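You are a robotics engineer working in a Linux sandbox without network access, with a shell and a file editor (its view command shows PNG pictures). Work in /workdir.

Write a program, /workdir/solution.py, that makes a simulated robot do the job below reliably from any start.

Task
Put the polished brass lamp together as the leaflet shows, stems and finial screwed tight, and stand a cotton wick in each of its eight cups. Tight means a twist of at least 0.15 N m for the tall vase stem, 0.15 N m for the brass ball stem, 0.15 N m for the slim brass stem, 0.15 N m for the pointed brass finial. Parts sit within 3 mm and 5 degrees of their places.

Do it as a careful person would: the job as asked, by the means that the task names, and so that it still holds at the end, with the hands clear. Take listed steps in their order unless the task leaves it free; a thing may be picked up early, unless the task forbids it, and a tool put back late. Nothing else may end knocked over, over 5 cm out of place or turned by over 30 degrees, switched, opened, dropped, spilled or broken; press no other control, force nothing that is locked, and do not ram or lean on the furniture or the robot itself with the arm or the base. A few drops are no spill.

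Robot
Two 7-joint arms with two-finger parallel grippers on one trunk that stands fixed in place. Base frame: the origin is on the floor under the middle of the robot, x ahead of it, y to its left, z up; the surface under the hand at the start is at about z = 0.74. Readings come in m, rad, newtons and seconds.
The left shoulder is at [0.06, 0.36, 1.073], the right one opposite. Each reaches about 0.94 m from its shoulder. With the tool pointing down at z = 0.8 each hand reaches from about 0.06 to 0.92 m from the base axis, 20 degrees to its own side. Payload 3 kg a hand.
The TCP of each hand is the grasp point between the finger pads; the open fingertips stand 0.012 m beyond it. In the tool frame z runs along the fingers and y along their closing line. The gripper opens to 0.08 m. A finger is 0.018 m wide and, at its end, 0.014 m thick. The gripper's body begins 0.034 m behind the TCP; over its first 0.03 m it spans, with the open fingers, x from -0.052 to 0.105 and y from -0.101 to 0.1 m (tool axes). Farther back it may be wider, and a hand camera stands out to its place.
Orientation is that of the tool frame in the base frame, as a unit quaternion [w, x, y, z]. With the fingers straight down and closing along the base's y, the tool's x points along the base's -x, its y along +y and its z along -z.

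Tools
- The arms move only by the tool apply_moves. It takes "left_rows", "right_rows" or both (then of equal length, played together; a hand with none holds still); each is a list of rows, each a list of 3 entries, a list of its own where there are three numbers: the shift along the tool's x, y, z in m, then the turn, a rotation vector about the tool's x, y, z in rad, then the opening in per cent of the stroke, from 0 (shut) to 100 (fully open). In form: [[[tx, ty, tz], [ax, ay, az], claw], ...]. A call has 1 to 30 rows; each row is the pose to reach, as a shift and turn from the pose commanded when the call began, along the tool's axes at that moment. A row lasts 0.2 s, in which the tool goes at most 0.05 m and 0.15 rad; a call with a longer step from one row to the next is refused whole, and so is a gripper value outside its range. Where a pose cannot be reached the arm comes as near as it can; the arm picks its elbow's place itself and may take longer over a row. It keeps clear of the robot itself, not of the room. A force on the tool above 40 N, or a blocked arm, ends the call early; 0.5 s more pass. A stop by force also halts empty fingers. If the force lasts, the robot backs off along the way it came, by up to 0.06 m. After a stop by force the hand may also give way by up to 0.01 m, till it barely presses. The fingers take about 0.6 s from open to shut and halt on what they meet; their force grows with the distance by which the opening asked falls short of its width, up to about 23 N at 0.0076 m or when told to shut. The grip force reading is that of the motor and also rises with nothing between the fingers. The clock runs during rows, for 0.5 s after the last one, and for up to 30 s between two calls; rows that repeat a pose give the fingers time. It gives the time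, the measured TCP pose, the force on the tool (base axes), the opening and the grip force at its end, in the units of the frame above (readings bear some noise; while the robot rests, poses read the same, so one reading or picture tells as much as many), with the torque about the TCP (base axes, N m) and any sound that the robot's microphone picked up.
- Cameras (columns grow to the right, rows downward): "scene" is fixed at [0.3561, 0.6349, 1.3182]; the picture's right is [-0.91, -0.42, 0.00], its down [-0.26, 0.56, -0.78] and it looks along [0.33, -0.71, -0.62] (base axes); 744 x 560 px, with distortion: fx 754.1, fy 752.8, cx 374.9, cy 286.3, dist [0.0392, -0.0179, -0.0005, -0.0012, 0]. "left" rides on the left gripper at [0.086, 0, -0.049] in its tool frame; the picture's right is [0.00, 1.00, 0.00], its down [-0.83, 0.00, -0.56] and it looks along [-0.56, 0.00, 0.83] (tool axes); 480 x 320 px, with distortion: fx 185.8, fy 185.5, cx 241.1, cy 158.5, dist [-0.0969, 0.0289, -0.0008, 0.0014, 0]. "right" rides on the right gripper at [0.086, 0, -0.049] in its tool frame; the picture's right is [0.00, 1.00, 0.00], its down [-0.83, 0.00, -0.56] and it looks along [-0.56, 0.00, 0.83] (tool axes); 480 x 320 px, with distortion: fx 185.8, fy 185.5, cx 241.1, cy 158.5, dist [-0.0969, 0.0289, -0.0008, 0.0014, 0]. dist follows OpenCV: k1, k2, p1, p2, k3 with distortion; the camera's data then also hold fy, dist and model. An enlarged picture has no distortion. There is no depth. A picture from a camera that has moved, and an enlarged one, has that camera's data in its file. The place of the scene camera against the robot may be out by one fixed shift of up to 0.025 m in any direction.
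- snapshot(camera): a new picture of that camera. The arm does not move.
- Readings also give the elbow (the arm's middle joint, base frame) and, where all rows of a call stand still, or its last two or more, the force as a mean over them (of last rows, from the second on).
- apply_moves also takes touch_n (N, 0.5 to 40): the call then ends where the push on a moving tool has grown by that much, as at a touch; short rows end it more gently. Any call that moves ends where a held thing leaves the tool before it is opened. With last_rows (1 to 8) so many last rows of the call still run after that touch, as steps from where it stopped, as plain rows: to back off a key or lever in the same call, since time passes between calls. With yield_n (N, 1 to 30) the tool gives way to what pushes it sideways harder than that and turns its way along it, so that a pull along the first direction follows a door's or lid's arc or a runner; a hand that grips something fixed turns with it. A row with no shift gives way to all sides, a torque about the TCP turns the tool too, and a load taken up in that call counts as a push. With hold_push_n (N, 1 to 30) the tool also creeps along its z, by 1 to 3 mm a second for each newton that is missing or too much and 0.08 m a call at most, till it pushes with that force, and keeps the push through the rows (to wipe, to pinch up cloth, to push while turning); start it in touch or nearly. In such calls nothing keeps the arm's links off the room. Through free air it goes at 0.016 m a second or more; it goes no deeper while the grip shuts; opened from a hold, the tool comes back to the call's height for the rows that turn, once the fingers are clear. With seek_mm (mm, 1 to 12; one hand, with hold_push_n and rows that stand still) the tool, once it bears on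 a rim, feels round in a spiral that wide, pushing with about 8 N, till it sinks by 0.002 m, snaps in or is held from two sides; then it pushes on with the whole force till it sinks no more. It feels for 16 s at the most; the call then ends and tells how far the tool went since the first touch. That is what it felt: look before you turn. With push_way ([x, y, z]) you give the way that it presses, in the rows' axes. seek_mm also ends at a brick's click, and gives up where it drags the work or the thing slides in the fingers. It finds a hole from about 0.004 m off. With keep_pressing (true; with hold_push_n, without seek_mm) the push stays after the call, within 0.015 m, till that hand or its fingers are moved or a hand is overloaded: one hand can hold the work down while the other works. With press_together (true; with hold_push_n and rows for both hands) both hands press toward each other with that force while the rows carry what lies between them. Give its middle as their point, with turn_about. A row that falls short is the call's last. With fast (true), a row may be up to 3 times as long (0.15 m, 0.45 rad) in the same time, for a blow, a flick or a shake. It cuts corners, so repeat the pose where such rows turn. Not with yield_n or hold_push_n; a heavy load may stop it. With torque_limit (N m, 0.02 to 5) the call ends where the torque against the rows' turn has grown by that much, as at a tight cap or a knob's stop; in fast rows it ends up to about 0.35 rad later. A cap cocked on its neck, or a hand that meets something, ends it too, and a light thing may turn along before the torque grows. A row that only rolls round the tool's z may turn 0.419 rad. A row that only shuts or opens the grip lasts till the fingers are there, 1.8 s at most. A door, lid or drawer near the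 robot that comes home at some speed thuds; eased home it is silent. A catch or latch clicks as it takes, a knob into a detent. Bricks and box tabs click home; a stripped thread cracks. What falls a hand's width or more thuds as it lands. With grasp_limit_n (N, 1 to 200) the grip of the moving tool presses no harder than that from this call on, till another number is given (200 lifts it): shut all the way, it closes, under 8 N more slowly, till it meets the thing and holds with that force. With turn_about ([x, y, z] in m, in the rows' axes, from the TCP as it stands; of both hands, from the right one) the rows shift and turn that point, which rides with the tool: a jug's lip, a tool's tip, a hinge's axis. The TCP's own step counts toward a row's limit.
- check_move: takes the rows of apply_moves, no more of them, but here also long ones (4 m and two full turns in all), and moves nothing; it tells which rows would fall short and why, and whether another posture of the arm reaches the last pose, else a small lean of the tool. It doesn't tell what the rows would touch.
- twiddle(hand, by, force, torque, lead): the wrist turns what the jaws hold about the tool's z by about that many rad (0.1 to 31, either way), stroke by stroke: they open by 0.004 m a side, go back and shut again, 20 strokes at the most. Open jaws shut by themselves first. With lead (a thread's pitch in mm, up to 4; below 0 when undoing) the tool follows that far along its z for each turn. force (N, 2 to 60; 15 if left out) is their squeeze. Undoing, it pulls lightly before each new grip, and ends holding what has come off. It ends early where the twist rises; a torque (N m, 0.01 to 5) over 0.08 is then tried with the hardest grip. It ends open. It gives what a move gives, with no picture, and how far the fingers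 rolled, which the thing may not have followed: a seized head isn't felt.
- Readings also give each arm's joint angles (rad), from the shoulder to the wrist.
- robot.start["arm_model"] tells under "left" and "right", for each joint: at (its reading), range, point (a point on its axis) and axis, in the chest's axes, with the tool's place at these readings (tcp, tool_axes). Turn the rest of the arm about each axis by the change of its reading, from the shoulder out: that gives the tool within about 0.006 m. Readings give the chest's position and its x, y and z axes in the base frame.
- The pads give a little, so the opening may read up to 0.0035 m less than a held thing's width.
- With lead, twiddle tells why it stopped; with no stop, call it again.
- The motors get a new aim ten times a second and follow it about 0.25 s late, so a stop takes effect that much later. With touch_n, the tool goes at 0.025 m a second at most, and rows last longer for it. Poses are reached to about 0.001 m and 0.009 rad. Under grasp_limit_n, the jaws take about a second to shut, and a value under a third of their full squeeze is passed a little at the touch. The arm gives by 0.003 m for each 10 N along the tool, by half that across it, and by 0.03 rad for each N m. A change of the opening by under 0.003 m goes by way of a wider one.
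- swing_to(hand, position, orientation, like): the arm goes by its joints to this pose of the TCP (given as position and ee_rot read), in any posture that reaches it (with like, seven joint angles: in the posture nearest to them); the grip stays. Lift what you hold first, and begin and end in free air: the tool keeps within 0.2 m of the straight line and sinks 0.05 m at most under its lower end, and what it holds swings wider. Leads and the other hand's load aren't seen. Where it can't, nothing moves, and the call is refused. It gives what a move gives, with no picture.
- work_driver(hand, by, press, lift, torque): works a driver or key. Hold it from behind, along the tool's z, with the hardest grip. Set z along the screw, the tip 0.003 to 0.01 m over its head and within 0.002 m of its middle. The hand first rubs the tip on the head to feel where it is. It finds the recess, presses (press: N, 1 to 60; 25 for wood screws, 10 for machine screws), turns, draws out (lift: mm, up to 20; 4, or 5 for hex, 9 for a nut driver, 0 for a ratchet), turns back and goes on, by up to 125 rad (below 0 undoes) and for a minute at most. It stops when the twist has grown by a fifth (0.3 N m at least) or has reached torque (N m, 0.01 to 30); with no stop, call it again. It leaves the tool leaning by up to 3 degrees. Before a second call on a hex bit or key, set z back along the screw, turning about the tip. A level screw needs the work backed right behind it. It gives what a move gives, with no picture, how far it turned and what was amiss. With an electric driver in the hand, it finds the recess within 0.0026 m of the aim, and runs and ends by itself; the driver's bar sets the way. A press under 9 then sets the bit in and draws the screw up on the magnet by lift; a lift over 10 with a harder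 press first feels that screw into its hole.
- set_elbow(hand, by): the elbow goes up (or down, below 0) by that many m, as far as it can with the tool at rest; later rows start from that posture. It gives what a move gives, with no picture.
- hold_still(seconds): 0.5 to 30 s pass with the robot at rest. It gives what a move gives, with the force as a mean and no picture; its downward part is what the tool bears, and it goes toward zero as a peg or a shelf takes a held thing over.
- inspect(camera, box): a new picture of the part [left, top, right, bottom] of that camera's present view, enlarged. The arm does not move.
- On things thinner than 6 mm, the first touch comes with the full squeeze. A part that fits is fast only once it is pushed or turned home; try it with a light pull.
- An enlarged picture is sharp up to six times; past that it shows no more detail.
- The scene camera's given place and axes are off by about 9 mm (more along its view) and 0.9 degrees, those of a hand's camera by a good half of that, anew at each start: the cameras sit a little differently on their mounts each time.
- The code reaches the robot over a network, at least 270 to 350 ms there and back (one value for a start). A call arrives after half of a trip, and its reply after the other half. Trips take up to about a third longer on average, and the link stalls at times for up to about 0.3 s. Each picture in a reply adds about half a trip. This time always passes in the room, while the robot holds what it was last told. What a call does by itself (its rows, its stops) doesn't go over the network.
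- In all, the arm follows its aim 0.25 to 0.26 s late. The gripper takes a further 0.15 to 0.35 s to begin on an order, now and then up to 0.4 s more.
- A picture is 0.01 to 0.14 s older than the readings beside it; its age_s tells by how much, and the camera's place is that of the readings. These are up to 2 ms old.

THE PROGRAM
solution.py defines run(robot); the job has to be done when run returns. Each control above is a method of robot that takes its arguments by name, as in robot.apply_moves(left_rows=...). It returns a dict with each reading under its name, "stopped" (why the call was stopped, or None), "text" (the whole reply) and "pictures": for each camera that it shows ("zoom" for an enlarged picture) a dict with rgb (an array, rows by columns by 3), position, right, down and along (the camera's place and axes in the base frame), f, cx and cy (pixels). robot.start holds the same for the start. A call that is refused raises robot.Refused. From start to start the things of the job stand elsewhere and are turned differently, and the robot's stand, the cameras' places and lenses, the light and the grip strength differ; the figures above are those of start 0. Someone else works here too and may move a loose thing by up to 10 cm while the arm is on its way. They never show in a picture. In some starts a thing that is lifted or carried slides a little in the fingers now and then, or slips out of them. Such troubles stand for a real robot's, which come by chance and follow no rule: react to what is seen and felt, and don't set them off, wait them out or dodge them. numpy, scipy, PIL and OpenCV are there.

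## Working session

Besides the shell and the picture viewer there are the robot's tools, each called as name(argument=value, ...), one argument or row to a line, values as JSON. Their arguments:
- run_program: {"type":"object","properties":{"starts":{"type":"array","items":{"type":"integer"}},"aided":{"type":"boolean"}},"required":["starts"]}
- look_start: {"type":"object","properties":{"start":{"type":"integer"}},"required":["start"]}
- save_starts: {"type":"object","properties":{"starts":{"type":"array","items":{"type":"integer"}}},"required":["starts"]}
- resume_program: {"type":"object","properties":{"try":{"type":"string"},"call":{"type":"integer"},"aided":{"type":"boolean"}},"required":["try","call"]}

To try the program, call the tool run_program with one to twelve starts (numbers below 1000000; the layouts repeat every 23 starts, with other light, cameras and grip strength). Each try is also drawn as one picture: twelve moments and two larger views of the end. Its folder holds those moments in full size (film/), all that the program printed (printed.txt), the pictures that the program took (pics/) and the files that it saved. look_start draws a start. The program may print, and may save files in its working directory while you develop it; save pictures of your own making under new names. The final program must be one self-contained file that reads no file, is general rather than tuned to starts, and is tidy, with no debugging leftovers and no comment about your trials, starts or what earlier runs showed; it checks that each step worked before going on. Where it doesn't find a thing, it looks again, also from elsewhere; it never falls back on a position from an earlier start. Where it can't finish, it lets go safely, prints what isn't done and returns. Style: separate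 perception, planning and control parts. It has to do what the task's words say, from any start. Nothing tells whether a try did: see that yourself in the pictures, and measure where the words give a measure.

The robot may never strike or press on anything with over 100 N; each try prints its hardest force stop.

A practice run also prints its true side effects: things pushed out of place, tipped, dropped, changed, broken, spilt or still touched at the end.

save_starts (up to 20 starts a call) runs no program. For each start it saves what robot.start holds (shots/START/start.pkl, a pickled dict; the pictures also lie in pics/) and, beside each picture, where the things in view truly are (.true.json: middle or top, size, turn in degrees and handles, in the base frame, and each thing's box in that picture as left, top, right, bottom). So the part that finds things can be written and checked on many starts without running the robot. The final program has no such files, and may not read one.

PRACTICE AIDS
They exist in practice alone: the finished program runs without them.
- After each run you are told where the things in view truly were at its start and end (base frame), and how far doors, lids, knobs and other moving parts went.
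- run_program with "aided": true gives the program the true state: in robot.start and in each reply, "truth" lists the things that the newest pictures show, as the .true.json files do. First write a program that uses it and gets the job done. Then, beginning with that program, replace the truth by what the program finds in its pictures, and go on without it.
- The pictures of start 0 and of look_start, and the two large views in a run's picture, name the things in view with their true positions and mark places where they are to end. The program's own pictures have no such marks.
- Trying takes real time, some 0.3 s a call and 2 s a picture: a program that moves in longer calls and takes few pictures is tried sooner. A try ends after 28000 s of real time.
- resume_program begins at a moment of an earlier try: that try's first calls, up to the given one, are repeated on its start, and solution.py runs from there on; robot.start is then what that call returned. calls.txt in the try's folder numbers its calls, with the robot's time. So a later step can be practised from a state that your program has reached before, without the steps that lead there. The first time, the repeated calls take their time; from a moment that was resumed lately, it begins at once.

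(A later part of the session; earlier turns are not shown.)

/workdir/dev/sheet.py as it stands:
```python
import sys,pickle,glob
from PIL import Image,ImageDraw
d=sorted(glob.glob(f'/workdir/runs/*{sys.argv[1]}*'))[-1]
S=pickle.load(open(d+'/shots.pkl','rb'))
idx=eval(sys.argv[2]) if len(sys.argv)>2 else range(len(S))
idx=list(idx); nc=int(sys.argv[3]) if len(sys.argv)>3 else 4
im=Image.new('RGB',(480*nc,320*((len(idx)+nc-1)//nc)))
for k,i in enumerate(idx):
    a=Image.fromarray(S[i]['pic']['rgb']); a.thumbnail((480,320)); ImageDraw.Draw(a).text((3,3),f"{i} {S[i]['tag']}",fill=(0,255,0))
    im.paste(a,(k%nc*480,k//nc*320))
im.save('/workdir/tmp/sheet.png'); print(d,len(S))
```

run_program(
  starts=[0,1,2,3,7,13,16,18],
  aided=true,
)

```text
start 0: the program ran to its end; ended at 58 s after 55 calls; force stops 0; side effects: none; picture: runs/009_start0/film.png
truly, at the start (base frame, m): brass lamp foot middle [0.703, -0.046, 0.778], turned 88.0 degrees; brass bell collar middle [0.826, -0.012, 0.75], turned -114.0 degrees; flat brass ring middle [0.486, -0.163, 0.747], turned 147.0 degrees; five-cup oil dish middle [0.764, 0.134, 0.754], turned -99.0 degrees; three-cup oil dish middle [0.543, 0.207, 0.754], turned -91.0 degrees; cotton wick middle [0.504, -0.076, 0.757], turned -7.0 degrees; cotton wick middle [0.573, 0.017, 0.757], turned -133.0 degrees; cotton wick middle [0.826, -0.106, 0.757], turned 127.0 degrees; cotton wick middle [0.609, -0.21, 0.757], turned -118.0 degrees; cotton wick middle [0.775, -0.411, 0.757], turned 78.0 degrees; cotton wick middle [0.648, -0.169, 0.757], turned -34.0 degrees; cotton wick middle [0.512, -0.423, 0.757], turned 128.0 degrees; cotton wick middle [0.688, -0.219, 0.757], turned -98.0 degrees; tall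 vase stem middle [0.598, 0.082, 0.785], turned 120.0 degrees; brass ball stem middle [0.444, -0.051, 0.779], turned -139.0 degrees; slim brass stem middle [0.544, 0.308, 0.79], turned 11.0 degrees
truly, at the end (base frame, m): brass lamp foot middle [0.703, -0.046, 0.778], turned 88.0 degrees; brass bell collar middle [0.826, -0.012, 0.75], turned -114.0 degrees; flat brass ring middle [0.486, -0.163, 0.747], turned 147.0 degrees; five-cup oil dish middle [0.764, 0.134, 0.754], turned -99.0 degrees; three-cup oil dish middle [0.543, 0.207, 0.754], turned -91.0 degrees; cotton wick middle [0.504, -0.076, 0.757], turned -7.0 degrees; cotton wick middle [0.573, 0.017, 0.757], turned -133.0 degrees; cotton wick middle [0.826, -0.106, 0.757], turned 127.0 degrees; cotton wick middle [0.609, -0.21, 0.757], turned -118.0 degrees; cotton wick middle [0.775, -0.411, 0.757], turned 78.0 degrees; cotton wick middle [0.648, -0.169, 0.757], turned -34.0 degrees; cotton wick middle [0.512, -0.423, 0.757], turned 128.0 degrees; cotton wick middle [0.688, -0.219, 0.757], turned -98.0 degrees; tall vase stem middle [0.598, 0.082, 0.785], turned 120.0 degrees; brass ball stem middle [0.444, -0.051, 0.779], turned -139.0 degrees; slim brass stem middle [0.544, 0.308, 0.79], turned 11.0 degrees
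 l t 2.1 [0.4498, 0.4005, 1.0803] [0.001, 0.0, 1.0, -0.001] F [0.2, 0.8, 0.8] T [0.03, -0.05, 0.02] w 0.08 0.0 
 l t 4.6 [0.4503, 0.2801, 1.0793] [0.0, -0.001, 1.0, 0.002] F [0.6, 0.5, -1.0] T [-0.03, 0.01, -0.02] w 0.08 0.1 
 l t 7.2 [0.4508, 0.15, 1.0796] [0.0, -0.001, 1.0, 0.001] F [0.2, -0.1, -0.4] T [-0.01, -0.02, -0.01] w 0.08 0.0 
 l t 16.2 [0.6594, 0.149, 1.0814] [0.0, 0.0, 1.0, 0.0] F [0.4, 0.1, -0.3] T [-0.01, 0.0, -0.01] w 0.08 0.1 
 l t 22.8 [0.6603, 0.28, 1.0812] [0.0, 0.0, 1.0, 0.0] F [-0.6, -0.4, 0.4] T [-0.04, 0.01, 0.0] w 0.08 0.0 
 l t 25.6 [0.6603, 0.4005, 1.0803] [0.0, 0.0, 1.0, -0.001] F [-0.3, -0.5, -0.2] T [0.01, 0.02, 0.0] w 0.08 0.1 
 r t 29.4 [0.485, -0.1627, 0.9893] [0.002, 0.566, 0.824, 0.001] F [0.0, 0.1, 0.2] T [-0.02, -0.02, -0.02] w 0.08 0.1 
 r t 32.6 [0.4859, -0.1625, 0.9894] [0.001, -0.004, 1.0, 0.0] F [0.4, 0.6, 0.6] T [-0.04, -0.01, 0.02] w 0.08 0.0 
 r t 34.6 [0.4464, -0.163, 0.9495] [0.2, -0.001, 0.98, -0.001] F [0.2, -1.0, 0.3] T [0.04, 0.03, 0.03] w 0.08 0.0 
 r t 37.8 [0.4868, -0.1629, 0.9894] [0.001, -0.566, 0.825, -0.001] F [0.0, -0.6, 0.5] T [-0.03, -0.01, 0.0] w 0.08 0.1 
 r t 39.6 [0.4873, -0.1626, 1.08] [0.002, -0.563, 0.826, 0.0] F [0.3, -0.3, -0.7] T [-0.01, 0.04, 0.0] w 0.08 0.1 
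 r t 44.0 [0.4504, -0.3499, 1.0797] [-0.001, 0.001, 1.0, 0.003] F [0.3, -0.6, 0.7] T [-0.01, 0.0, 0.0] w 0.08 0.0 
 l t 46.7 [0.5436, 0.206, 0.9903] [0.003, -0.568, 0.823, 0.002] F [0.5, 0.4, -0.3] T [-0.03, 0.02, 0.02] w 0.08 0.0 
 l t 50.0 [0.5439, 0.2072, 0.9902] [0.001, 0.001, 1.0, 0.0] F [-0.6, -0.2, -0.1] T [0.0, -0.01, 0.02] w 0.08 0.0 
 l t 52.0 [0.5038, 0.2064, 0.9508] [0.201, 0.0, 0.98, 0.002] F [-0.3, 0.4, -0.7] T [-0.02, 0.06, 0.01] w 0.08 0.1 
 l t 55.3 [0.5435, 0.2073, 0.9901] [-0.002, 0.565, 0.825, -0.001] F [0.3, 0.6, -0.4] T [0.02, -0.02, -0.02] w 0.08 0.2 
 l t 57.1 [0.5433, 0.2061, 1.08] [0.0, 0.564, 0.826, -0.001] F [1.4, 0.1, -0.7] T [0.01, 0.01, 0.02] w 0.08 0.0

start 1: the program ran to its end; ended at 60 s after 55 calls; force stops 0; side effects: none; picture: runs/009_start1/film.png
truly, at the start (base frame, m): brass lamp foot middle [0.767, 0.022, 0.778], turned -19.0 degrees; brass bell collar middle [0.622, 0.163, 0.75], turned -145.0 degrees; flat brass ring middle [0.48, -0.133, 0.747], turned 130.0 degrees; five-cup oil dish middle [0.781, 0.2, 0.754], turned -89.0 degrees; three-cup oil dish middle [0.692, 0.362, 0.754], turned 124.0 degrees; cotton wick middle [0.591, -0.09, 0.757], turned 104.0 degrees; cotton wick middle [0.607, 0.059, 0.757], turned 39.0 degrees; cotton wick middle [0.883, -0.235, 0.757], turned 41.0 degrees; cotton wick middle [0.55, -0.211, 0.757], turned 4.0 degrees; cotton wick middle [0.754, -0.171, 0.761], turned 5.0 degrees; cotton wick middle [0.652, 0.08, 0.757], turned -78.0 degrees; cotton wick middle [0.588, -0.012, 0.757], turned 101.0 degrees; cotton wick middle [0.474, -0.214, 0.757], turned 112.0 degrees; tall vase stem middle [0.642, -0.025, 0.785], turned -101.0 degrees; brass ball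 stem middle [0.649, -0.17, 0.779], turned -82.0 degrees; slim brass stem middle [0.853, 0.317, 0.79], turned 14.0 degrees
truly, at the end (base frame, m): brass lamp foot middle [0.767, 0.022, 0.778], turned -19.0 degrees; brass bell collar middle [0.622, 0.163, 0.75], turned -145.0 degrees; flat brass ring middle [0.48, -0.133, 0.747], turned 130.0 degrees; five-cup oil dish middle [0.781, 0.2, 0.754], turned -89.0 degrees; three-cup oil dish middle [0.692, 0.362, 0.754], turned 124.0 degrees; cotton wick middle [0.591, -0.09, 0.757], turned 104.0 degrees; cotton wick middle [0.607, 0.059, 0.757], turned 39.0 degrees; cotton wick middle [0.883, -0.235, 0.757], turned 41.0 degrees; cotton wick middle [0.55, -0.211, 0.757], turned 4.0 degrees; cotton wick middle [0.754, -0.171, 0.761], turned 5.0 degrees; cotton wick middle [0.652, 0.08, 0.757], turned -78.0 degrees; cotton wick middle [0.588, -0.012, 0.757], turned 101.0 degrees; cotton wick middle [0.474, -0.214, 0.757], turned 112.0 degrees; tall vase stem middle [0.642, -0.025, 0.785], turned -101.0 degrees; brass ball stem middle [0.649, -0.17, 0.779], turned -82.0 degrees; slim brass stem middle [0.853, 0.317, 0.79], turned 14.0 degrees
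 l t 2.7 [0.4488, 0.3995, 1.0805] [0.0, 0.0, 1.0, 0.0] F [-0.4, -0.1, 0.0] T [-0.05, -0.01, 0.0] w 0.08 0.1 
 l t 5.3 [0.4505, 0.2795, 1.081] [0.0, -0.001, 1.0, 0.001] F [-0.8, 0.4, -0.4] T [0.02, 0.04, 0.0] w 0.08 0.1 
 l t 8.8 [0.4523, 0.1506, 1.0792] [0.0, 0.0, 1.0, 0.0] F [0.0, -0.7, -0.5] T [0.02, -0.02, -0.01] w 0.08 0.1 
 l t 17.9 [0.6595, 0.1514, 1.0835] [0.0, -0.001, 1.0, 0.0] F [0.0, 0.0, 0.0] T [0.01, 0.02, -0.02] w 0.08 0.0 
 l t 24.5 [0.6601, 0.2799, 1.0835] [0.0, 0.0, 1.0, 0.0] F [-0.7, -0.1, 0.2] T [-0.01, 0.0, 0.01] w 0.08 0.0 
 l t 27.0 [0.6607, 0.4012, 1.077] [0.0, 0.0, 1.0, -0.002] F [0.3, -0.3, 0.2] T [0.03, 0.06, 0.0] w 0.08 0.0 
 r t 31.0 [0.4812, -0.1301, 0.9894] [0.001, 0.564, 0.826, 0.0] F [-0.2, 0.3, -0.4] T [0.01, 0.01, 0.01] w 0.0801 0.0 
 r t 34.2 [0.4797, -0.1328, 0.9893] [-0.002, 0.0, 1.0, 0.001] F [0.4, 0.4, 0.3] T [0.02, 0.04, 0.02] w 0.0801 0.0 
 r t 36.4 [0.4396, -0.1335, 0.9503] [0.199, 0.0, 0.98, -0.003] F [-0.4, -0.7, 0.3] T [0.02, 0.01, 0.01] w 0.0801 0.1 
 r t 39.5 [0.479, -0.1332, 0.9896] [-0.003, -0.566, 0.825, 0.0] F [0.5, 0.2, -0.4] T [-0.01, 0.01, -0.02] w 0.0801 0.0 
 r t 41.4 [0.4777, -0.1305, 1.0822] [-0.002, -0.564, 0.826, 0.0] F [0.5, -0.5, -0.4] T [-0.02, 0.02, 0.02] w 0.0801 0.0 
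 r t 45.8 [0.4499, -0.3501, 1.0783] [-0.001, 0.0, 1.0, 0.001] F [-0.3, 0.3, 0.3] T [-0.03, 0.0, -0.04] w 0.0801 0.1 
 l t 48.5 [0.693, 0.3629, 0.9894] [0.0, -0.565, 0.825, 0.0] F [-0.8, 0.6, 0.5] T [-0.02, -0.01, -0.04] w 0.08 0.1 
 l t 51.8 [0.6928, 0.3609, 0.9902] [0.0, 0.001, 1.0, 0.001] F [-0.1, -0.6, 1.4] T [0.03, 0.03, 0.02] w 0.08 0.0 
 l t 53.9 [0.6539, 0.3614, 0.9492] [0.198, -0.002, 0.98, 0.0] F [-0.4, -0.2, -0.4] T [-0.01, -0.02, 0.01] w 0.08 0.0 
 l t 57.2 [0.6925, 0.3614, 0.9893] [0.001, 0.565, 0.825, 0.001] F [-0.8, -0.3, -0.4] T [0.03, -0.02, 0.0] w 0.08 0.1 
 l t 59.0 [0.688, 0.3616, 1.081] [0.0, 0.564, 0.826, 0.0] F [0.6, -0.3, -0.2] T [-0.06, 0.03, -0.01] w 0.08 0.0

start 2: the program ran to its end; ended at 59 s after 55 calls; force stops 0; side effects: none; picture: runs/009_start2/film.png
truly, at the start (base frame, m): brass lamp foot middle [0.824, -0.047, 0.778], turned -83.0 degrees; brass bell collar middle [0.602, 0.007, 0.75], turned 98.0 degrees; flat brass ring middle [0.512, -0.224, 0.747], turned 105.0 degrees; five-cup oil dish middle [0.812, 0.12, 0.754], turned -90.0 degrees; three-cup oil dish middle [0.631, 0.234, 0.754], turned -88.0 degrees; cotton wick middle [0.637, -0.176, 0.757], turned -145.0 degrees; cotton wick middle [0.664, -0.288, 0.757], turned -102.0 degrees; cotton wick middle [0.81, -0.233, 0.761], turned -38.0 degrees; cotton wick middle [0.565, -0.402, 0.757], turned 39.0 degrees; cotton wick middle [0.598, -0.255, 0.757], turned -57.0 degrees; cotton wick middle [0.641, -0.051, 0.757], turned 171.0 degrees; cotton wick middle [0.495, -0.41, 0.757], turned -29.0 degrees; cotton wick middle [0.723, -0.356, 0.757], turned 145.0 degrees; tall vase stem middle [0.668, -0.366, 0.785], turned -161.0 degrees;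 brass ball stem middle [0.694, -0.231, 0.779], turned -177.0 degrees; slim brass stem middle [0.666, 0.118, 0.79], turned 178.0 degrees
truly, at the end (base frame, m): brass lamp foot middle [0.824, -0.047, 0.778], turned -83.0 degrees; brass bell collar middle [0.602, 0.007, 0.75], turned 98.0 degrees; flat brass ring middle [0.512, -0.224, 0.747], turned 105.0 degrees; five-cup oil dish middle [0.812, 0.12, 0.754], turned -90.0 degrees; three-cup oil dish middle [0.631, 0.234, 0.754], turned -88.0 degrees; cotton wick middle [0.637, -0.176, 0.757], turned -145.0 degrees; cotton wick middle [0.664, -0.288, 0.757], turned -102.0 degrees; cotton wick middle [0.81, -0.233, 0.761], turned -38.0 degrees; cotton wick middle [0.565, -0.402, 0.757], turned 39.0 degrees; cotton wick middle [0.598, -0.255, 0.757], turned -57.0 degrees; cotton wick middle [0.641, -0.051, 0.757], turned 171.0 degrees; cotton wick middle [0.495, -0.41, 0.757], turned -29.0 degrees; cotton wick middle [0.723, -0.356, 0.757], turned 145.0 degrees; tall vase stem middle [0.668, -0.366, 0.785], turned -161.0 degrees; brass ball stem middle [0.694, -0.231, 0.779], turned -177.0 degrees; slim brass stem middle [0.666, 0.118, 0.79], turned 178.0 degrees
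 l t 2.2 [0.4476, 0.3996, 1.0823] [0.002, 0.0, 1.0, -0.002] F [-0.9, -0.5, -0.2] T [0.0, -0.03, -0.01] w 0.08 0.2 
 l t 4.9 [0.4501, 0.2807, 1.0808] [0.0, -0.001, 1.0, 0.001] F [0.3, 0.4, 0.0] T [0.0, 0.01, 0.01] w 0.08 0.0 
 l t 7.6 [0.449, 0.1499, 1.0815] [0.0, -0.001, 1.0, 0.001] F [0.2, 0.1, -0.6] T [0.01, -0.01, 0.01] w 0.08 0.1 
 l t 15.6 [0.6598, 0.1492, 1.0808] [0.0, 0.0, 1.0, 0.0] F [0.6, -0.3, 0.1] T [0.0, 0.01, -0.01] w 0.08 0.0 
 l t 23.5 [0.662, 0.2791, 1.0794] [0.0, 0.0, 1.0, 0.0] F [0.4, -0.8, 0.3] T [-0.01, 0.0, 0.03] w 0.08 0.0 
 l t 26.2 [0.6602, 0.399, 1.0807] [0.0, 0.0, 1.0, -0.001] F [-0.1, 0.3, -0.2] T [0.01, 0.01, 0.01] w 0.08 0.0 
 r t 30.1 [0.5117, -0.2243, 0.99] [0.002, 0.566, 0.824, -0.002] F [0.6, -0.5, -0.8] T [0.03, 0.03, 0.01] w 0.0801 0.1 
 r t 33.3 [0.5121, -0.2236, 0.9897] [0.0, -0.001, 1.0, 0.0] F [0.1, 0.0, -0.3] T [0.02, 0.01, -0.02] w 0.0801 0.1 
 r t 35.3 [0.4729, -0.2232, 0.9487] [0.2, 0.001, 0.98, -0.001] F [0.7, 0.3, -1.2] T [0.0, 0.01, 0.01] w 0.0801 0.0 
 r t 38.5 [0.5115, -0.2236, 0.9895] [0.002, -0.565, 0.825, 0.0] F [0.1, 0.2, 1.6] T [-0.01, 0.0, 0.01] w 0.0801 0.1 
 r t 40.4 [0.5113, -0.2254, 1.0791] [0.003, -0.563, 0.826, 0.0] F [-1.0, -0.8, -0.5] T [0.0, 0.04, 0.0] w 0.0801 0.0 
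 r t 44.8 [0.45, -0.3504, 1.0802] [0.003, 0.002, 1.0, 0.001] F [-0.4, -0.3, 0.7] T [-0.02, -0.01, -0.03] w 0.0801 0.0 
 l t 47.5 [0.6323, 0.2347, 0.9905] [0.001, -0.567, 0.824, 0.001] F [1.1, 0.3, 0.3] T [-0.04, 0.04, 0.04] w 0.08 0.1 
 l t 50.8 [0.6317, 0.2337, 0.99] [0.0, 0.001, 1.0, 0.001] F [0.4, -0.3, 0.1] T [0.0, 0.02, 0.0] w 0.08 0.0 
 l t 52.9 [0.5908, 0.2327, 0.9492] [0.199, -0.002, 0.98, -0.001] F [-0.2, 0.1, -0.2] T [-0.02, -0.04, -0.01] w 0.08 0.1 
 l t 56.2 [0.6306, 0.234, 0.9892] [0.001, 0.566, 0.825, 0.001] F [-0.5, -0.6, -0.3] T [0.02, -0.03, -0.03] w 0.08 0.0 
 l t 58.0 [0.6307, 0.2341, 1.0795] [0.002, 0.564, 0.826, 0.001] F [0.6, 0.3, -0.6] T [0.0, 0.01, 0.02] w 0.08 0.0

start 3: the program ran to its end; ended at 55 s after 55 calls; force stops 0; side effects: none; picture: runs/009_start3/film.png
truly, at the start (base frame, m): brass lamp foot middle [0.73, 0.081, 0.778], turned 101.0 degrees; brass bell collar middle [0.617, -0.052, 0.75], turned -26.0 degrees; flat brass ring middle [0.716, -0.123, 0.747], turned -81.0 degrees; five-cup oil dish middle [0.836, 0.258, 0.754], turned -87.0 degrees; three-cup oil dish middle [0.483, 0.222, 0.754], turned 161.0 degrees; cotton wick middle [0.856, 0.095, 0.757], turned -71.0 degrees; cotton wick middle [0.505, 0.107, 0.757], turned 173.0 degrees; cotton wick middle [0.766, -0.302, 0.757], turned -54.0 degrees; cotton wick middle [0.78, -0.119, 0.761], turned 3.0 degrees; cotton wick middle [0.673, 0.192, 0.757], turned 117.0 degrees; cotton wick middle [0.861, -0.013, 0.757], turned -32.0 degrees; cotton wick middle [0.539, 0.034, 0.757], turned -89.0 degrees; cotton wick middle [0.796, -0.153, 0.761], turned 101.0 degrees; tall vase stem middle [0.528, -0.189, 0.785], turned 173.0 degrees; brass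 ball stem middle [0.665, -0.209, 0.779], turned -74.0 degrees; slim brass stem middle [0.823, 0.384, 0.79], turned -17.0 degrees
truly, at the end (base frame, m): brass lamp foot middle [0.73, 0.081, 0.778], turned 101.0 degrees; brass bell collar middle [0.617, -0.052, 0.75], turned -26.0 degrees; flat brass ring middle [0.716, -0.123, 0.747], turned -81.0 degrees; five-cup oil dish middle [0.836, 0.258, 0.754], turned -87.0 degrees; three-cup oil dish middle [0.483, 0.222, 0.754], turned 161.0 degrees; cotton wick middle [0.856, 0.095, 0.757], turned -71.0 degrees; cotton wick middle [0.505, 0.107, 0.757], turned 173.0 degrees; cotton wick middle [0.766, -0.302, 0.757], turned -54.0 degrees; cotton wick middle [0.78, -0.119, 0.761], turned 3.0 degrees; cotton wick middle [0.673, 0.192, 0.757], turned 117.0 degrees; cotton wick middle [0.861, -0.013, 0.757], turned -32.0 degrees; cotton wick middle [0.539, 0.034, 0.757], turned -89.0 degrees; cotton wick middle [0.796, -0.153, 0.761], turned 101.0 degrees; tall vase stem middle [0.528, -0.189, 0.785], turned 173.0 degrees; brass ball stem middle [0.665, -0.209, 0.779], turned -74.0 degrees; slim brass stem middle [0.823, 0.384, 0.79], turned -17.0 degrees
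 l t 2.7 [0.4491, 0.3997, 1.0795] [0.0, 0.0, 1.0, 0.0] F [-0.1, -0.1, -0.3] T [-0.01, 0.0, 0.01] w 0.0801 0.1 
 l t 5.8 [0.4506, 0.2782, 1.0808] [0.0, -0.001, 1.0, 0.0] F [0.7, -0.4, 0.5] T [-0.02, 0.0, 0.02] w 0.0801 0.0 
 l t 8.8 [0.4513, 0.1511, 1.0799] [0.0, 0.0, 1.0, 0.0] F [0.3, -0.2, 0.4] T [0.0, 0.0, 0.03] w 0.0801 0.2 
 l t 13.8 [0.6616, 0.1493, 1.082] [-0.001, 0.0, 1.0, 0.0] F [0.2, -0.1, 0.8] T [-0.01, -0.02, 0.0] w 0.0801 0.0 
 l t 21.9 [0.6599, 0.2799, 1.0799] [0.0, 0.0, 1.0, 0.0] F [0.2, 0.1, -0.4] T [-0.01, -0.01, 0.01] w 0.0801 0.0 
 l t 24.2 [0.66, 0.4002, 1.0783] [0.0, 0.0, 1.0, -0.002] F [0.5, -0.1, -0.4] T [-0.05, 0.03, 0.01] w 0.0801 0.1 
 r t 27.9 [0.6167, -0.0499, 0.9884] [-0.001, 0.566, 0.825, -0.001] F [0.6, 1.2, 0.0] T [-0.03, 0.01, -0.01] w 0.0799 0.1 
 r t 31.0 [0.617, -0.0531, 0.9899] [-0.001, -0.003, 1.0, -0.001] F [-1.6, 0.0, -0.8] T [0.0, -0.04, 0.0] w 0.0799 0.0 
 r t 32.9 [0.5762, -0.0517, 0.9504] [0.2, -0.001, 0.98, 0.0] F [0.2, 0.1, -0.5] T [0.01, -0.01, 0.02] w 0.0799 0.0 
 r t 36.1 [0.6168, -0.0519, 0.991] [0.001, -0.566, 0.825, 0.001] F [0.2, -0.3, 0.0] T [0.0, -0.03, 0.0] w 0.0799 0.1 
 r t 37.8 [0.6151, -0.052, 1.0796] [0.001, -0.565, 0.825, 0.001] F [0.3, -0.1, -0.7] T [0.0, 0.05, -0.01] w 0.0799 0.1 
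 r t 42.1 [0.4501, -0.3501, 1.0794] [-0.002, 0.0, 1.0, -0.001] F [-0.8, -0.4, -0.4] T [-0.01, 0.0, 0.0] w 0.0799 0.0 
 l t 44.7 [0.481, 0.2219, 0.9907] [0.003, -0.566, 0.825, -0.001] F [0.0, 0.6, -0.3] T [0.01, 0.0, -0.01] w 0.0801 0.1 
 l t 47.8 [0.4836, 0.2221, 0.9902] [-0.002, 0.003, 1.0, -0.001] F [0.2, 0.6, 0.1] T [-0.03, -0.02, 0.01] w 0.0801 0.0 
 l t 49.9 [0.4433, 0.2213, 0.951] [0.201, 0.001, 0.98, 0.0] F [-0.2, 0.2, 0.5] T [-0.02, 0.01, -0.02] w 0.0801 0.0 
 l t 53.0 [0.4837, 0.2216, 0.99] [0.001, 0.565, 0.825, 0.0] F [0.6, 1.0, 0.6] T [0.01, 0.02, 0.0] w 0.0801 0.0 
 l t 54.6 [0.4837, 0.2221, 1.0811] [0.002, 0.564, 0.826, 0.0] F [0.2, 0.1, -0.1] T [-0.02, 0.0, 0.01] w 0.0801 0.1

start 7: the program ran to its end; ended at 54 s after 55 calls; force stops 0; side effects: none; picture: runs/009_start7/film.png
truly, at the start (base frame, m): brass lamp foot middle [0.612, -0.046, 0.778], turned 2.0 degrees; brass bell collar middle [0.411, 0.051, 0.75], turned 4.0 degrees; flat brass ring middle [0.472, -0.277, 0.747], turned -37.0 degrees; five-cup oil dish middle [0.711, 0.185, 0.754], turned -86.0 degrees; three-cup oil dish middle [0.461, 0.199, 0.754], turned 157.0 degrees; cotton wick middle [0.471, 0.054, 0.757], turned 38.0 degrees; cotton wick middle [0.735, 0.008, 0.757], turned -83.0 degrees; cotton wick middle [0.488, 0.008, 0.757], turned 78.0 degrees; cotton wick middle [0.878, -0.299, 0.757], turned 170.0 degrees; cotton wick middle [0.73, -0.066, 0.757], turned 12.0 degrees; cotton wick middle [0.741, -0.169, 0.761], turned -26.0 degrees; cotton wick middle [0.8, -0.317, 0.757], turned 67.0 degrees; cotton wick middle [0.541, -0.181, 0.757], turned 21.0 degrees; tall vase stem middle [0.592, 0.172, 0.785], turned -152.0 degrees; brass ball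 stem middle [0.731, -0.436, 0.779], turned -72.0 degrees; slim brass stem middle [0.79, 0.343, 0.79], turned 5.0 degrees
truly, at the end (base frame, m): brass lamp foot middle [0.612, -0.046, 0.778], turned 2.0 degrees; brass bell collar middle [0.411, 0.051, 0.75], turned 4.0 degrees; flat brass ring middle [0.472, -0.277, 0.747], turned -37.0 degrees; five-cup oil dish middle [0.711, 0.185, 0.754], turned -86.0 degrees; three-cup oil dish middle [0.461, 0.199, 0.754], turned 157.0 degrees; cotton wick middle [0.471, 0.054, 0.757], turned 38.0 degrees; cotton wick middle [0.735, 0.008, 0.757], turned -83.0 degrees; cotton wick middle [0.488, 0.008, 0.757], turned 78.0 degrees; cotton wick middle [0.878, -0.299, 0.757], turned 170.0 degrees; cotton wick middle [0.73, -0.066, 0.757], turned 12.0 degrees; cotton wick middle [0.741, -0.169, 0.761], turned -26.0 degrees; cotton wick middle [0.8, -0.317, 0.757], turned 67.0 degrees; cotton wick middle [0.541, -0.181, 0.757], turned 21.0 degrees; tall vase stem middle [0.592, 0.172, 0.785], turned -152.0 degrees; brass ball stem middle [0.731, -0.436, 0.779], turned -72.0 degrees; slim brass stem middle [0.79, 0.343, 0.79], turned 5.0 degrees
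 l t 1.7 [0.4493, 0.3962, 1.0814] [0.0, 0.0, 1.0, -0.001] F [-0.1, -0.2, -1.0] T [0.0, 0.01, 0.0] w 0.0802 0.1 
 l t 4.1 [0.453, 0.2779, 1.0787] [0.0, -0.001, 1.0, 0.001] F [0.2, 0.4, -0.4] T [0.01, 0.0, 0.03] w 0.0802 0.0 
 l t 6.5 [0.4506, 0.1472, 1.079] [0.0, -0.001, 1.0, 0.001] F [0.7, 0.2, -0.1] T [0.02, 0.02, 0.0] w 0.0802 0.1 
 l t 13.7 [0.6595, 0.1507, 1.0783] [0.0, 0.0, 1.0, 0.0] F [-0.2, 0.8, 0.0] T [0.01, 0.02, -0.04] w 0.0802 0.0 
 l t 20.4 [0.6601, 0.2814, 1.0785] [0.0, 0.0, 1.0, 0.0] F [-0.1, 0.4, 0.4] T [0.02, -0.01, 0.0] w 0.0802 0.1 
 l t 22.7 [0.6603, 0.4017, 1.0839] [0.0, 0.0, 1.0, -0.002] F [-0.8, -0.2, -0.4] T [0.01, 0.0, 0.0] w 0.0802 0.1 
 r t 27.0 [0.4741, -0.2761, 0.9881] [0.0, 0.564, 0.826, -0.002] F [-0.6, -0.4, -0.1] T [-0.02, -0.01, -0.01] w 0.0801 0.0 
 r t 30.1 [0.4725, -0.2776, 0.9898] [0.0, -0.004, 1.0, 0.0] F [-0.1, -0.3, -0.2] T [0.04, 0.01, 0.03] w 0.0801 0.0 
 r t 31.9 [0.4328, -0.2776, 0.9497] [0.199, 0.001, 0.98, 0.001] F [-0.3, 0.3, -0.2] T [0.01, -0.02, 0.01] w 0.0801 0.2 
 r t 35.0 [0.4714, -0.2773, 0.9909] [0.0, -0.566, 0.824, -0.001] F [-0.3, -0.1, 0.0] T [0.06, -0.02, 0.0] w 0.0801 0.0 
 r t 36.6 [0.4705, -0.2768, 1.0809] [0.001, -0.563, 0.826, -0.002] F [-0.3, 0.0, -0.5] T [0.02, 0.06, -0.05] w 0.0801 0.0 
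 r t 40.9 [0.4498, -0.3489, 1.0803] [0.002, -0.001, 1.0, -0.001] F [-0.3, -0.2, 0.3] T [0.02, -0.03, 0.04] w 0.0801 0.0 
 l t 43.5 [0.4632, 0.197, 0.9894] [0.0, -0.566, 0.825, 0.001] F [0.3, -0.3, -0.3] T [0.02, 0.05, 0.01] w 0.0802 0.0 
 l t 46.7 [0.462, 0.1982, 0.9902] [0.0, 0.001, 1.0, 0.0] F [-1.2, -0.3, 0.1] T [0.0, -0.03, -0.03] w 0.0802 0.1 
 l t 48.6 [0.4232, 0.1977, 0.9497] [0.198, 0.0, 0.98, -0.001] F [-0.4, 0.2, -0.6] T [0.01, -0.03, 0.03] w 0.0802 0.0 
 l t 51.6 [0.4621, 0.1987, 0.9909] [-0.001, 0.567, 0.824, -0.001] F [-0.4, -0.1, -0.5] T [-0.05, 0.01, -0.01] w 0.0802 0.1 
 l t 53.3 [0.4622, 0.1992, 1.08] [-0.001, 0.565, 0.825, -0.001] F [0.5, -0.6, -0.8] T [0.03, 0.0, -0.04] w 0.0802 0.0

start 13: the program ran to its end; ended at 60 s after 55 calls; force stops 0; side effects: none; picture: runs/009_start13/film.png
truly, at the start (base frame, m): brass lamp foot middle [0.702, -0.106, 0.778], turned 167.0 degrees; brass bell collar middle [0.564, 0.06, 0.75], turned 72.0 degrees; flat brass ring middle [0.541, -0.218, 0.747], turned -4.0 degrees; five-cup oil dish middle [0.774, 0.086, 0.754], turned -92.0 degrees; three-cup oil dish middle [0.849, 0.252, 0.754], turned 55.0 degrees; cotton wick middle [0.541, -0.04, 0.757], turned -170.0 degrees; cotton wick middle [0.817, -0.082, 0.757], turned -6.0 degrees; cotton wick middle [0.751, -0.358, 0.761], turned 39.0 degrees; cotton wick middle [0.593, -0.127, 0.757], turned -50.0 degrees; cotton wick middle [0.511, -0.121, 0.757], turned -165.0 degrees; cotton wick middle [0.459, -0.338, 0.757], turned -20.0 degrees; cotton wick middle [0.577, -0.446, 0.757], turned 46.0 degrees; cotton wick middle [0.451, -0.241, 0.757], turned 170.0 degrees; tall vase stem middle [0.627, -0.285, 0.785], turned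 -114.0 degrees; brass ball stem middle [0.646, -0.391, 0.779], turned -3.0 degrees; slim brass stem middle [0.64, 0.106, 0.79], turned 36.0 degrees
truly, at the end (base frame, m): brass lamp foot middle [0.702, -0.106, 0.778], turned 167.0 degrees; brass bell collar middle [0.564, 0.06, 0.75], turned 72.0 degrees; flat brass ring middle [0.541, -0.218, 0.747], turned -4.0 degrees; five-cup oil dish middle [0.774, 0.086, 0.754], turned -92.0 degrees; three-cup oil dish middle [0.849, 0.252, 0.754], turned 55.0 degrees; cotton wick middle [0.541, -0.04, 0.757], turned -170.0 degrees; cotton wick middle [0.817, -0.082, 0.757], turned -6.0 degrees; cotton wick middle [0.751, -0.358, 0.761], turned 39.0 degrees; cotton wick middle [0.593, -0.127, 0.757], turned -50.0 degrees; cotton wick middle [0.511, -0.121, 0.757], turned -165.0 degrees; cotton wick middle [0.459, -0.338, 0.757], turned -20.0 degrees; cotton wick middle [0.577, -0.446, 0.757], turned 46.0 degrees; cotton wick middle [0.451, -0.241, 0.757], turned 170.0 degrees; tall vase stem middle [0.627, -0.285, 0.785], turned -114.0 degrees; brass ball stem middle [0.646, -0.391, 0.779], turned -3.0 degrees; slim brass stem middle [0.64, 0.106, 0.79], turned 36.0 degrees
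 l t 2.5 [0.4496, 0.4016, 1.0814] [0.0, -0.001, 1.0, 0.0] F [0.1, -0.7, 0.2] T [0.01, 0.01, 0.02] w 0.0798 0.0 
 l t 5.8 [0.4504, 0.2817, 1.0818] [0.0, -0.001, 1.0, 0.0] F [1.6, -0.1, -0.4] T [0.01, 0.0, 0.01] w 0.0798 0.1 
 l t 8.4 [0.4527, 0.1487, 1.0827] [0.0, -0.001, 1.0, 0.001] F [0.6, 0.2, -0.9] T [-0.02, 0.0, -0.02] w 0.0798 0.1 
 l t 17.8 [0.6599, 0.1497, 1.0786] [0.0, 0.0, 1.0, 0.0] F [0.0, -0.3, -0.8] T [0.0, 0.01, -0.01] w 0.0798 0.0 
 l t 23.7 [0.6602, 0.2795, 1.0786] [0.0, 0.0, 1.0, 0.0] F [-0.6, 0.0, -0.3] T [0.02, 0.03, 0.01] w 0.0798 0.0 
 l t 26.2 [0.6598, 0.4023, 1.0782] [0.0, 0.0, 1.0, -0.001] F [-0.9, 0.7, -0.9] T [0.01, -0.03, 0.03] w 0.0798 0.2 
 r t 29.9 [0.5418, -0.2182, 0.9892] [0.001, 0.566, 0.825, 0.001] F [-0.3, 0.4, 0.2] T [-0.04, 0.02, 0.01] w 0.0802 0.1 
 r t 33.1 [0.541, -0.2176, 0.9894] [-0.002, -0.001, 1.0, 0.002] F [0.1, -1.5, 1.0] T [-0.02, 0.02, -0.04] w 0.0802 0.1 
 r t 35.0 [0.5006, -0.2192, 0.95] [0.203, 0.0, 0.979, 0.001] F [0.2, 0.2, -0.9] T [0.02, 0.05, 0.01] w 0.0802 0.1 
 r t 38.4 [0.5417, -0.2173, 0.9907] [-0.001, -0.566, 0.824, 0.001] F [-0.5, 0.1, -0.1] T [0.01, 0.04, -0.02] w 0.0802 0.1 
 r t 40.1 [0.541, -0.2206, 1.0798] [0.0, -0.566, 0.825, 0.001] F [-0.1, -0.5, 0.5] T [0.02, 0.03, 0.02] w 0.0802 0.0 
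 r t 44.5 [0.4493, -0.3495, 1.08] [0.0, 0.001, 1.0, -0.001] F [0.0, 0.9, 0.0] T [-0.03, 0.01, -0.01] w 0.0802 0.1 
 l t 48.0 [0.5635, 0.0609, 0.9908] [-0.001, -0.564, 0.826, 0.0] F [0.0, -0.3, -0.3] T [0.0, 0.05, 0.02] w 0.0798 0.0 
 l t 51.9 [0.5638, 0.0601, 0.9897] [-0.002, -0.003, 1.0, 0.0] F [0.6, -0.1, 0.6] T [-0.03, -0.01, 0.01] w 0.0798 0.0 
 l t 54.0 [0.5247, 0.0602, 0.9503] [0.2, -0.001, 0.98, -0.001] F [-0.6, 0.1, -0.3] T [0.02, -0.03, 0.0] w 0.0798 0.1 
 l t 57.2 [0.5646, 0.0594, 0.9904] [0.001, 0.566, 0.824, 0.001] F [-0.5, 0.0, 0.0] T [-0.04, -0.02, -0.03] w 0.0798 0.1 
 l t 59.0 [0.5642, 0.06, 1.0782] [0.0, 0.565, 0.825, 0.0] F [0.6, -0.2, -0.8] T [-0.01, 0.03, 0.02] w 0.0798 0.0

start 16: the program ran to its end; ended at 60 s after 55 calls; force stops 0; side effects: none; picture: runs/009_start16/film.png
truly, at the start (base frame, m): brass lamp foot middle [0.703, -0.094, 0.778], turned 90.0 degrees; brass bell collar middle [0.509, 0.064, 0.75], turned 178.0 degrees; flat brass ring middle [0.453, -0.24, 0.747], turned -39.0 degrees; five-cup oil dish middle [0.703, 0.068, 0.754], turned -90.0 degrees; three-cup oil dish middle [0.568, 0.228, 0.754], turned -89.0 degrees; cotton wick middle [0.546, -0.136, 0.757], turned 61.0 degrees; cotton wick middle [0.443, -0.152, 0.757], turned 93.0 degrees; cotton wick middle [0.789, -0.196, 0.757], turned -144.0 degrees; cotton wick middle [0.563, -0.235, 0.757], turned -4.0 degrees; cotton wick middle [0.8, -0.004, 0.757], turned 169.0 degrees; cotton wick middle [0.588, -0.436, 0.757], turned 103.0 degrees; cotton wick middle [0.742, -0.504, 0.757], turned 51.0 degrees; cotton wick middle [0.61, -0.274, 0.757], turned -39.0 degrees; tall vase stem middle [0.573, -0.045, 0.785], turned -142.0 degrees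; brass ball stem middle [0.554, -0.344, 0.779], turned -160.0 degrees; slim brass stem middle [0.826, 0.175, 0.79], turned 44.0 degrees
truly, at the end (base frame, m): brass lamp foot middle [0.703, -0.094, 0.778], turned 90.0 degrees; brass bell collar middle [0.509, 0.064, 0.75], turned 178.0 degrees; flat brass ring middle [0.453, -0.24, 0.747], turned -39.0 degrees; five-cup oil dish middle [0.703, 0.068, 0.754], turned -90.0 degrees; three-cup oil dish middle [0.568, 0.228, 0.754], turned -89.0 degrees; cotton wick middle [0.546, -0.136, 0.757], turned 61.0 degrees; cotton wick middle [0.443, -0.152, 0.757], turned 93.0 degrees; cotton wick middle [0.789, -0.196, 0.757], turned -144.0 degrees; cotton wick middle [0.563, -0.235, 0.757], turned -4.0 degrees; cotton wick middle [0.8, -0.004, 0.757], turned 169.0 degrees; cotton wick middle [0.588, -0.436, 0.757], turned 103.0 degrees; cotton wick middle [0.742, -0.504, 0.757], turned 51.0 degrees; cotton wick middle [0.61, -0.274, 0.757], turned -39.0 degrees; tall vase stem middle [0.573, -0.045, 0.785], turned -142.0 degrees; brass ball stem middle [0.554, -0.344, 0.779], turned -160.0 degrees; slim brass stem middle [0.826, 0.175, 0.79], turned 44.0 degrees
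 l t 2.7 [0.4522, 0.3991, 1.0783] [0.0, 0.0, 1.0, 0.0] F [0.5, -0.4, -0.1] T [0.01, 0.05, -0.03] w 0.08 0.1 
 l t 6.1 [0.4514, 0.2798, 1.0794] [0.0, 0.0, 1.0, 0.0] F [-0.1, 0.2, 0.1] T [-0.01, 0.0, -0.02] w 0.08 0.1 
 l t 8.8 [0.4508, 0.1511, 1.0796] [0.0, 0.0, 1.0, 0.001] F [-0.4, 0.8, 0.1] T [0.01, 0.03, -0.01] w 0.08 0.1 
 l t 18.1 [0.6585, 0.1499, 1.0821] [0.0, 0.0, 1.0, 0.0] F [-1.5, -0.3, 0.0] T [0.03, 0.02, 0.03] w 0.08 0.2 
 l t 24.7 [0.6616, 0.28, 1.0809] [0.0, 0.0, 1.0, 0.0] F [-0.3, 0.5, 0.6] T [-0.03, 0.01, 0.02] w 0.08 0.1 
 l t 27.3 [0.6597, 0.3984, 1.0815] [0.0, 0.0, 1.0, -0.002] F [0.8, -0.1, -0.2] T [0.0, -0.01, 0.05] w 0.08 0.0 
 r t 31.2 [0.4537, -0.2399, 0.9888] [0.003, 0.565, 0.825, 0.0] F [-0.7, 0.6, -0.6] T [0.03, 0.0, -0.06] w 0.08 0.1 
 r t 34.4 [0.4531, -0.2394, 0.9899] [0.0, -0.002, 1.0, 0.002] F [-1.0, 0.0, 0.4] T [0.02, 0.01, 0.0] w 0.08 0.1 
 r t 36.4 [0.414, -0.2397, 0.9506] [0.199, -0.001, 0.98, 0.001] F [0.3, 0.2, -0.3] T [0.02, 0.0, 0.01] w 0.08 0.1 
 r t 39.8 [0.4537, -0.2393, 0.99] [0.0, -0.566, 0.825, -0.001] F [0.3, -0.5, 0.4] T [0.04, 0.02, 0.0] w 0.08 0.0 
 r t 41.6 [0.4549, -0.2415, 1.0792] [0.0, -0.564, 0.826, -0.001] F [0.7, 0.2, 0.0] T [0.0, 0.0, 0.02] w 0.08 0.2 
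 r t 46.1 [0.4501, -0.3498, 1.0795] [-0.001, -0.002, 1.0, -0.002] F [0.6, -0.1, 0.3] T [-0.01, 0.0, 0.01] w 0.08 0.1 
 l t 48.8 [0.5667, 0.227, 0.9905] [0.001, -0.567, 0.824, 0.002] F [0.2, -0.2, 0.3] T [0.01, -0.02, -0.01] w 0.08 0.1 
 l t 52.1 [0.5682, 0.2276, 0.9898] [-0.001, 0.0, 1.0, 0.001] F [-0.4, 0.0, -0.3] T [0.02, -0.01, 0.02] w 0.08 0.0 
 l t 54.2 [0.5285, 0.2286, 0.9496] [0.199, -0.001, 0.98, -0.001] F [0.1, 0.4, -0.2] T [0.01, 0.01, 0.01] w 0.08 0.1 
 l t 57.5 [0.5679, 0.2273, 0.9901] [0.001, 0.565, 0.825, 0.001] F [-0.7, 0.2, 0.1] T [0.0, -0.02, 0.01] w 0.08 0.1 
 l t 59.3 [0.5711, 0.2277, 1.0805] [0.002, 0.564, 0.826, 0.001] F [0.4, 0.7, -0.1] T [-0.01, 0.0, 0.0] w 0.08 0.1

start 18: the program ran to its end; ended at 61 s after 55 calls; force stops 0; side effects: none; picture: runs/009_start18/film.png
truly, at the start (base frame, m): brass lamp foot middle [0.638, 0.091, 0.778], turned 90.0 degrees; brass bell collar middle [0.472, 0.394, 0.75], turned 59.0 degrees; flat brass ring middle [0.521, -0.198, 0.747], turned 146.0 degrees; five-cup oil dish middle [0.699, 0.262, 0.754], turned -95.0 degrees; three-cup oil dish middle [0.704, 0.436, 0.754], turned -108.0 degrees; cotton wick middle [0.532, 0.132, 0.757], turned -132.0 degrees; cotton wick middle [0.56, -0.047, 0.757], turned 9.0 degrees; cotton wick middle [0.538, 0.043, 0.757], turned 12.0 degrees; cotton wick middle [0.593, -0.199, 0.757], turned -123.0 degrees; cotton wick middle [0.713, -0.347, 0.757], turned 78.0 degrees; cotton wick middle [0.63, -0.042, 0.757], turned -146.0 degrees; cotton wick middle [0.738, 0.127, 0.757], turned -96.0 degrees; cotton wick middle [0.649, -0.196, 0.757], turned -21.0 degrees; tall vase stem middle [0.761, 0.019, 0.785], turned -20.0 degrees;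 brass ball stem middle [0.616, -0.136, 0.779], turned 108.0 degrees; slim brass stem middle [0.933, 0.365, 0.79], turned -31.0 degrees
truly, at the end (base frame, m): brass lamp foot middle [0.638, 0.091, 0.778], turned 90.0 degrees; brass bell collar middle [0.472, 0.394, 0.75], turned 59.0 degrees; flat brass ring middle [0.521, -0.198, 0.747], turned 146.0 degrees; five-cup oil dish middle [0.699, 0.262, 0.754], turned -95.0 degrees; three-cup oil dish middle [0.704, 0.436, 0.754], turned -108.0 degrees; cotton wick middle [0.532, 0.132, 0.757], turned -132.0 degrees; cotton wick middle [0.56, -0.047, 0.757], turned 9.0 degrees; cotton wick middle [0.538, 0.043, 0.757], turned 12.0 degrees; cotton wick middle [0.593, -0.199, 0.757], turned -123.0 degrees; cotton wick middle [0.63, -0.042, 0.757], turned -146.0 degrees; cotton wick middle [0.738, 0.127, 0.757], turned -96.0 degrees; cotton wick middle [0.649, -0.196, 0.757], turned -21.0 degrees; tall vase stem middle [0.761, 0.019, 0.785], turned -20.0 degrees; brass ball stem middle [0.616, -0.136, 0.779], turned 108.0 degrees; slim brass stem middle [0.933, 0.365, 0.79], turned -31.0 degrees; pointed brass finial middle [0.444, -0.059, 0.772], turned 84.0 degrees
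 l t 2.5 [0.4495, 0.3984, 1.0802] [0.0, 0.0, 1.0, 0.0] F [0.2, -0.4, 0.6] T [-0.04, -0.01, 0.03] w 0.0798 0.0 
 l t 5.8 [0.4501, 0.2801, 1.0794] [0.0, 0.0, 1.0, 0.0] F [0.1, 0.3, 0.1] T [-0.02, 0.02, -0.01] w 0.0798 0.0 
 l t 8.5 [0.4495, 0.1487, 1.0812] [0.0, -0.001, 1.0, 0.001] F [0.7, 0.2, 0.2] T [0.0, 0.03, 0.02] w 0.0798 0.1 
 l t 18.0 [0.6581, 0.1481, 1.0822] [0.0, -0.001, 1.0, 0.0] F [0.1, 0.1, 0.1] T [-0.02, 0.01, 0.01] w 0.0798 0.0 
 l t 24.8 [0.6599, 0.2779, 1.0804] [0.0, 0.0, 1.0, 0.0] F [-0.2, -0.3, -0.3] T [-0.02, 0.0, -0.01] w 0.0798 0.1 
 l t 27.6 [0.6581, 0.3989, 1.08] [0.0, 0.0, 1.0, -0.001] F [-0.6, 0.2, 0.3] T [0.03, 0.0, 0.02] w 0.0798 0.1 
 r t 31.4 [0.521, -0.1971, 0.9886] [0.002, 0.566, 0.825, 0.001] F [0.6, 0.0, -0.3] T [0.03, 0.0, 0.04] w 0.0797 0.0 
 r t 34.6 [0.5217, -0.1987, 0.9896] [0.001, -0.002, 1.0, 0.0] F [-0.1, 0.0, 0.1] T [0.04, 0.03, -0.01] w 0.0797 0.0 
 r t 36.7 [0.4808, -0.1977, 0.9505] [0.199, -0.002, 0.98, 0.0] F [0.1, 0.2, 0.0] T [0.05, 0.02, -0.04] w 0.0797 0.0 
 r t 40.0 [0.5211, -0.1978, 0.9897] [0.0, -0.565, 0.825, -0.001] F [0.1, 0.4, -0.2] T [0.0, 0.0, 0.01] w 0.0797 0.0 
 r t 41.8 [0.5209, -0.197, 1.0799] [0.001, -0.565, 0.825, 0.0] F [0.3, -0.3, -1.1] T [0.02, 0.02, 0.01] w 0.0797 0.1 
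 r t 46.3 [0.451, -0.3495, 1.0808] [0.0, -0.001, 1.0, 0.002] F [0.5, 0.2, -0.3] T [0.01, 0.02, -0.01] w 0.0797 0.1 
 l t 49.0 [0.4731, 0.3941, 0.9897] [0.001, -0.565, 0.825, -0.001] F [0.2, -0.8, 0.1] T [-0.02, 0.0, 0.02] w 0.0798 0.0 
 l t 52.4 [0.4723, 0.3935, 0.9902] [0.0, 0.0, 1.0, -0.002] F [-0.1, -0.1, 0.2] T [0.01, 0.02, 0.0] w 0.0798 0.0 
 l t 54.5 [0.4314, 0.3943, 0.95] [0.198, -0.001, 0.98, 0.001] F [-0.3, 0.1, -0.8] T [-0.06, -0.05, 0.02] w 0.0798 0.0 
 l t 58.1 [0.4723, 0.3943, 0.9898] [0.001, 0.564, 0.826, -0.001] F [-0.6, -0.5, -0.7] T [0.01, 0.03, 0.0] w 0.0798 0.0 
 l t 59.9 [0.472, 0.3919, 1.0812] [0.002, 0.564, 0.826, -0.001] F [0.3, -0.5, 0.2] T [0.01, 0.05, 0.01] w 0.0798 0.2
```

```bash
cd /workdir; ls -ld --time-style=full-iso runs/009*/film.png; python3 dev/sheet.py 009_start7 "[i for i in range(len(S)) if S[i]['tag']=='survey']"
```

```text
-rw-r--r-- 1 agent agent 1346828 1970-01-01 00:00:00.000000000 +0000 runs/009_start0/film.png
-rw-r--r-- 1 agent agent 1446831 1970-01-01 00:00:00.000000000 +0000 runs/009_start1/film.png
-rw-r--r-- 1 agent agent 1396473 1970-01-01 00:00:00.000000000 +0000 runs/009_start13/film.png
-rw-r--r-- 1 agent agent 1470895 1970-01-01 00:00:00.000000000 +0000 runs/009_start16/film.png
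-rw-r--r-- 1 agent agent 1441105 1970-01-01 00:00:00.000000000 +0000 runs/009_start18/film.png
-rw-r--r-- 1 agent agent 1412629 1970-01-01 00:00:00.000000000 +0000 runs/009_start2/film.png
-rw-r--r-- 1 agent agent 1349892 1970-01-01 00:00:00.000000000 +0000 runs/009_start3/film.png
-rw-r--r-- 1 agent agent 1313222 1970-01-01 00:00:00.000000000 +0000 runs/009_start7/film.png
/workdir/runs/009_start7 39
```

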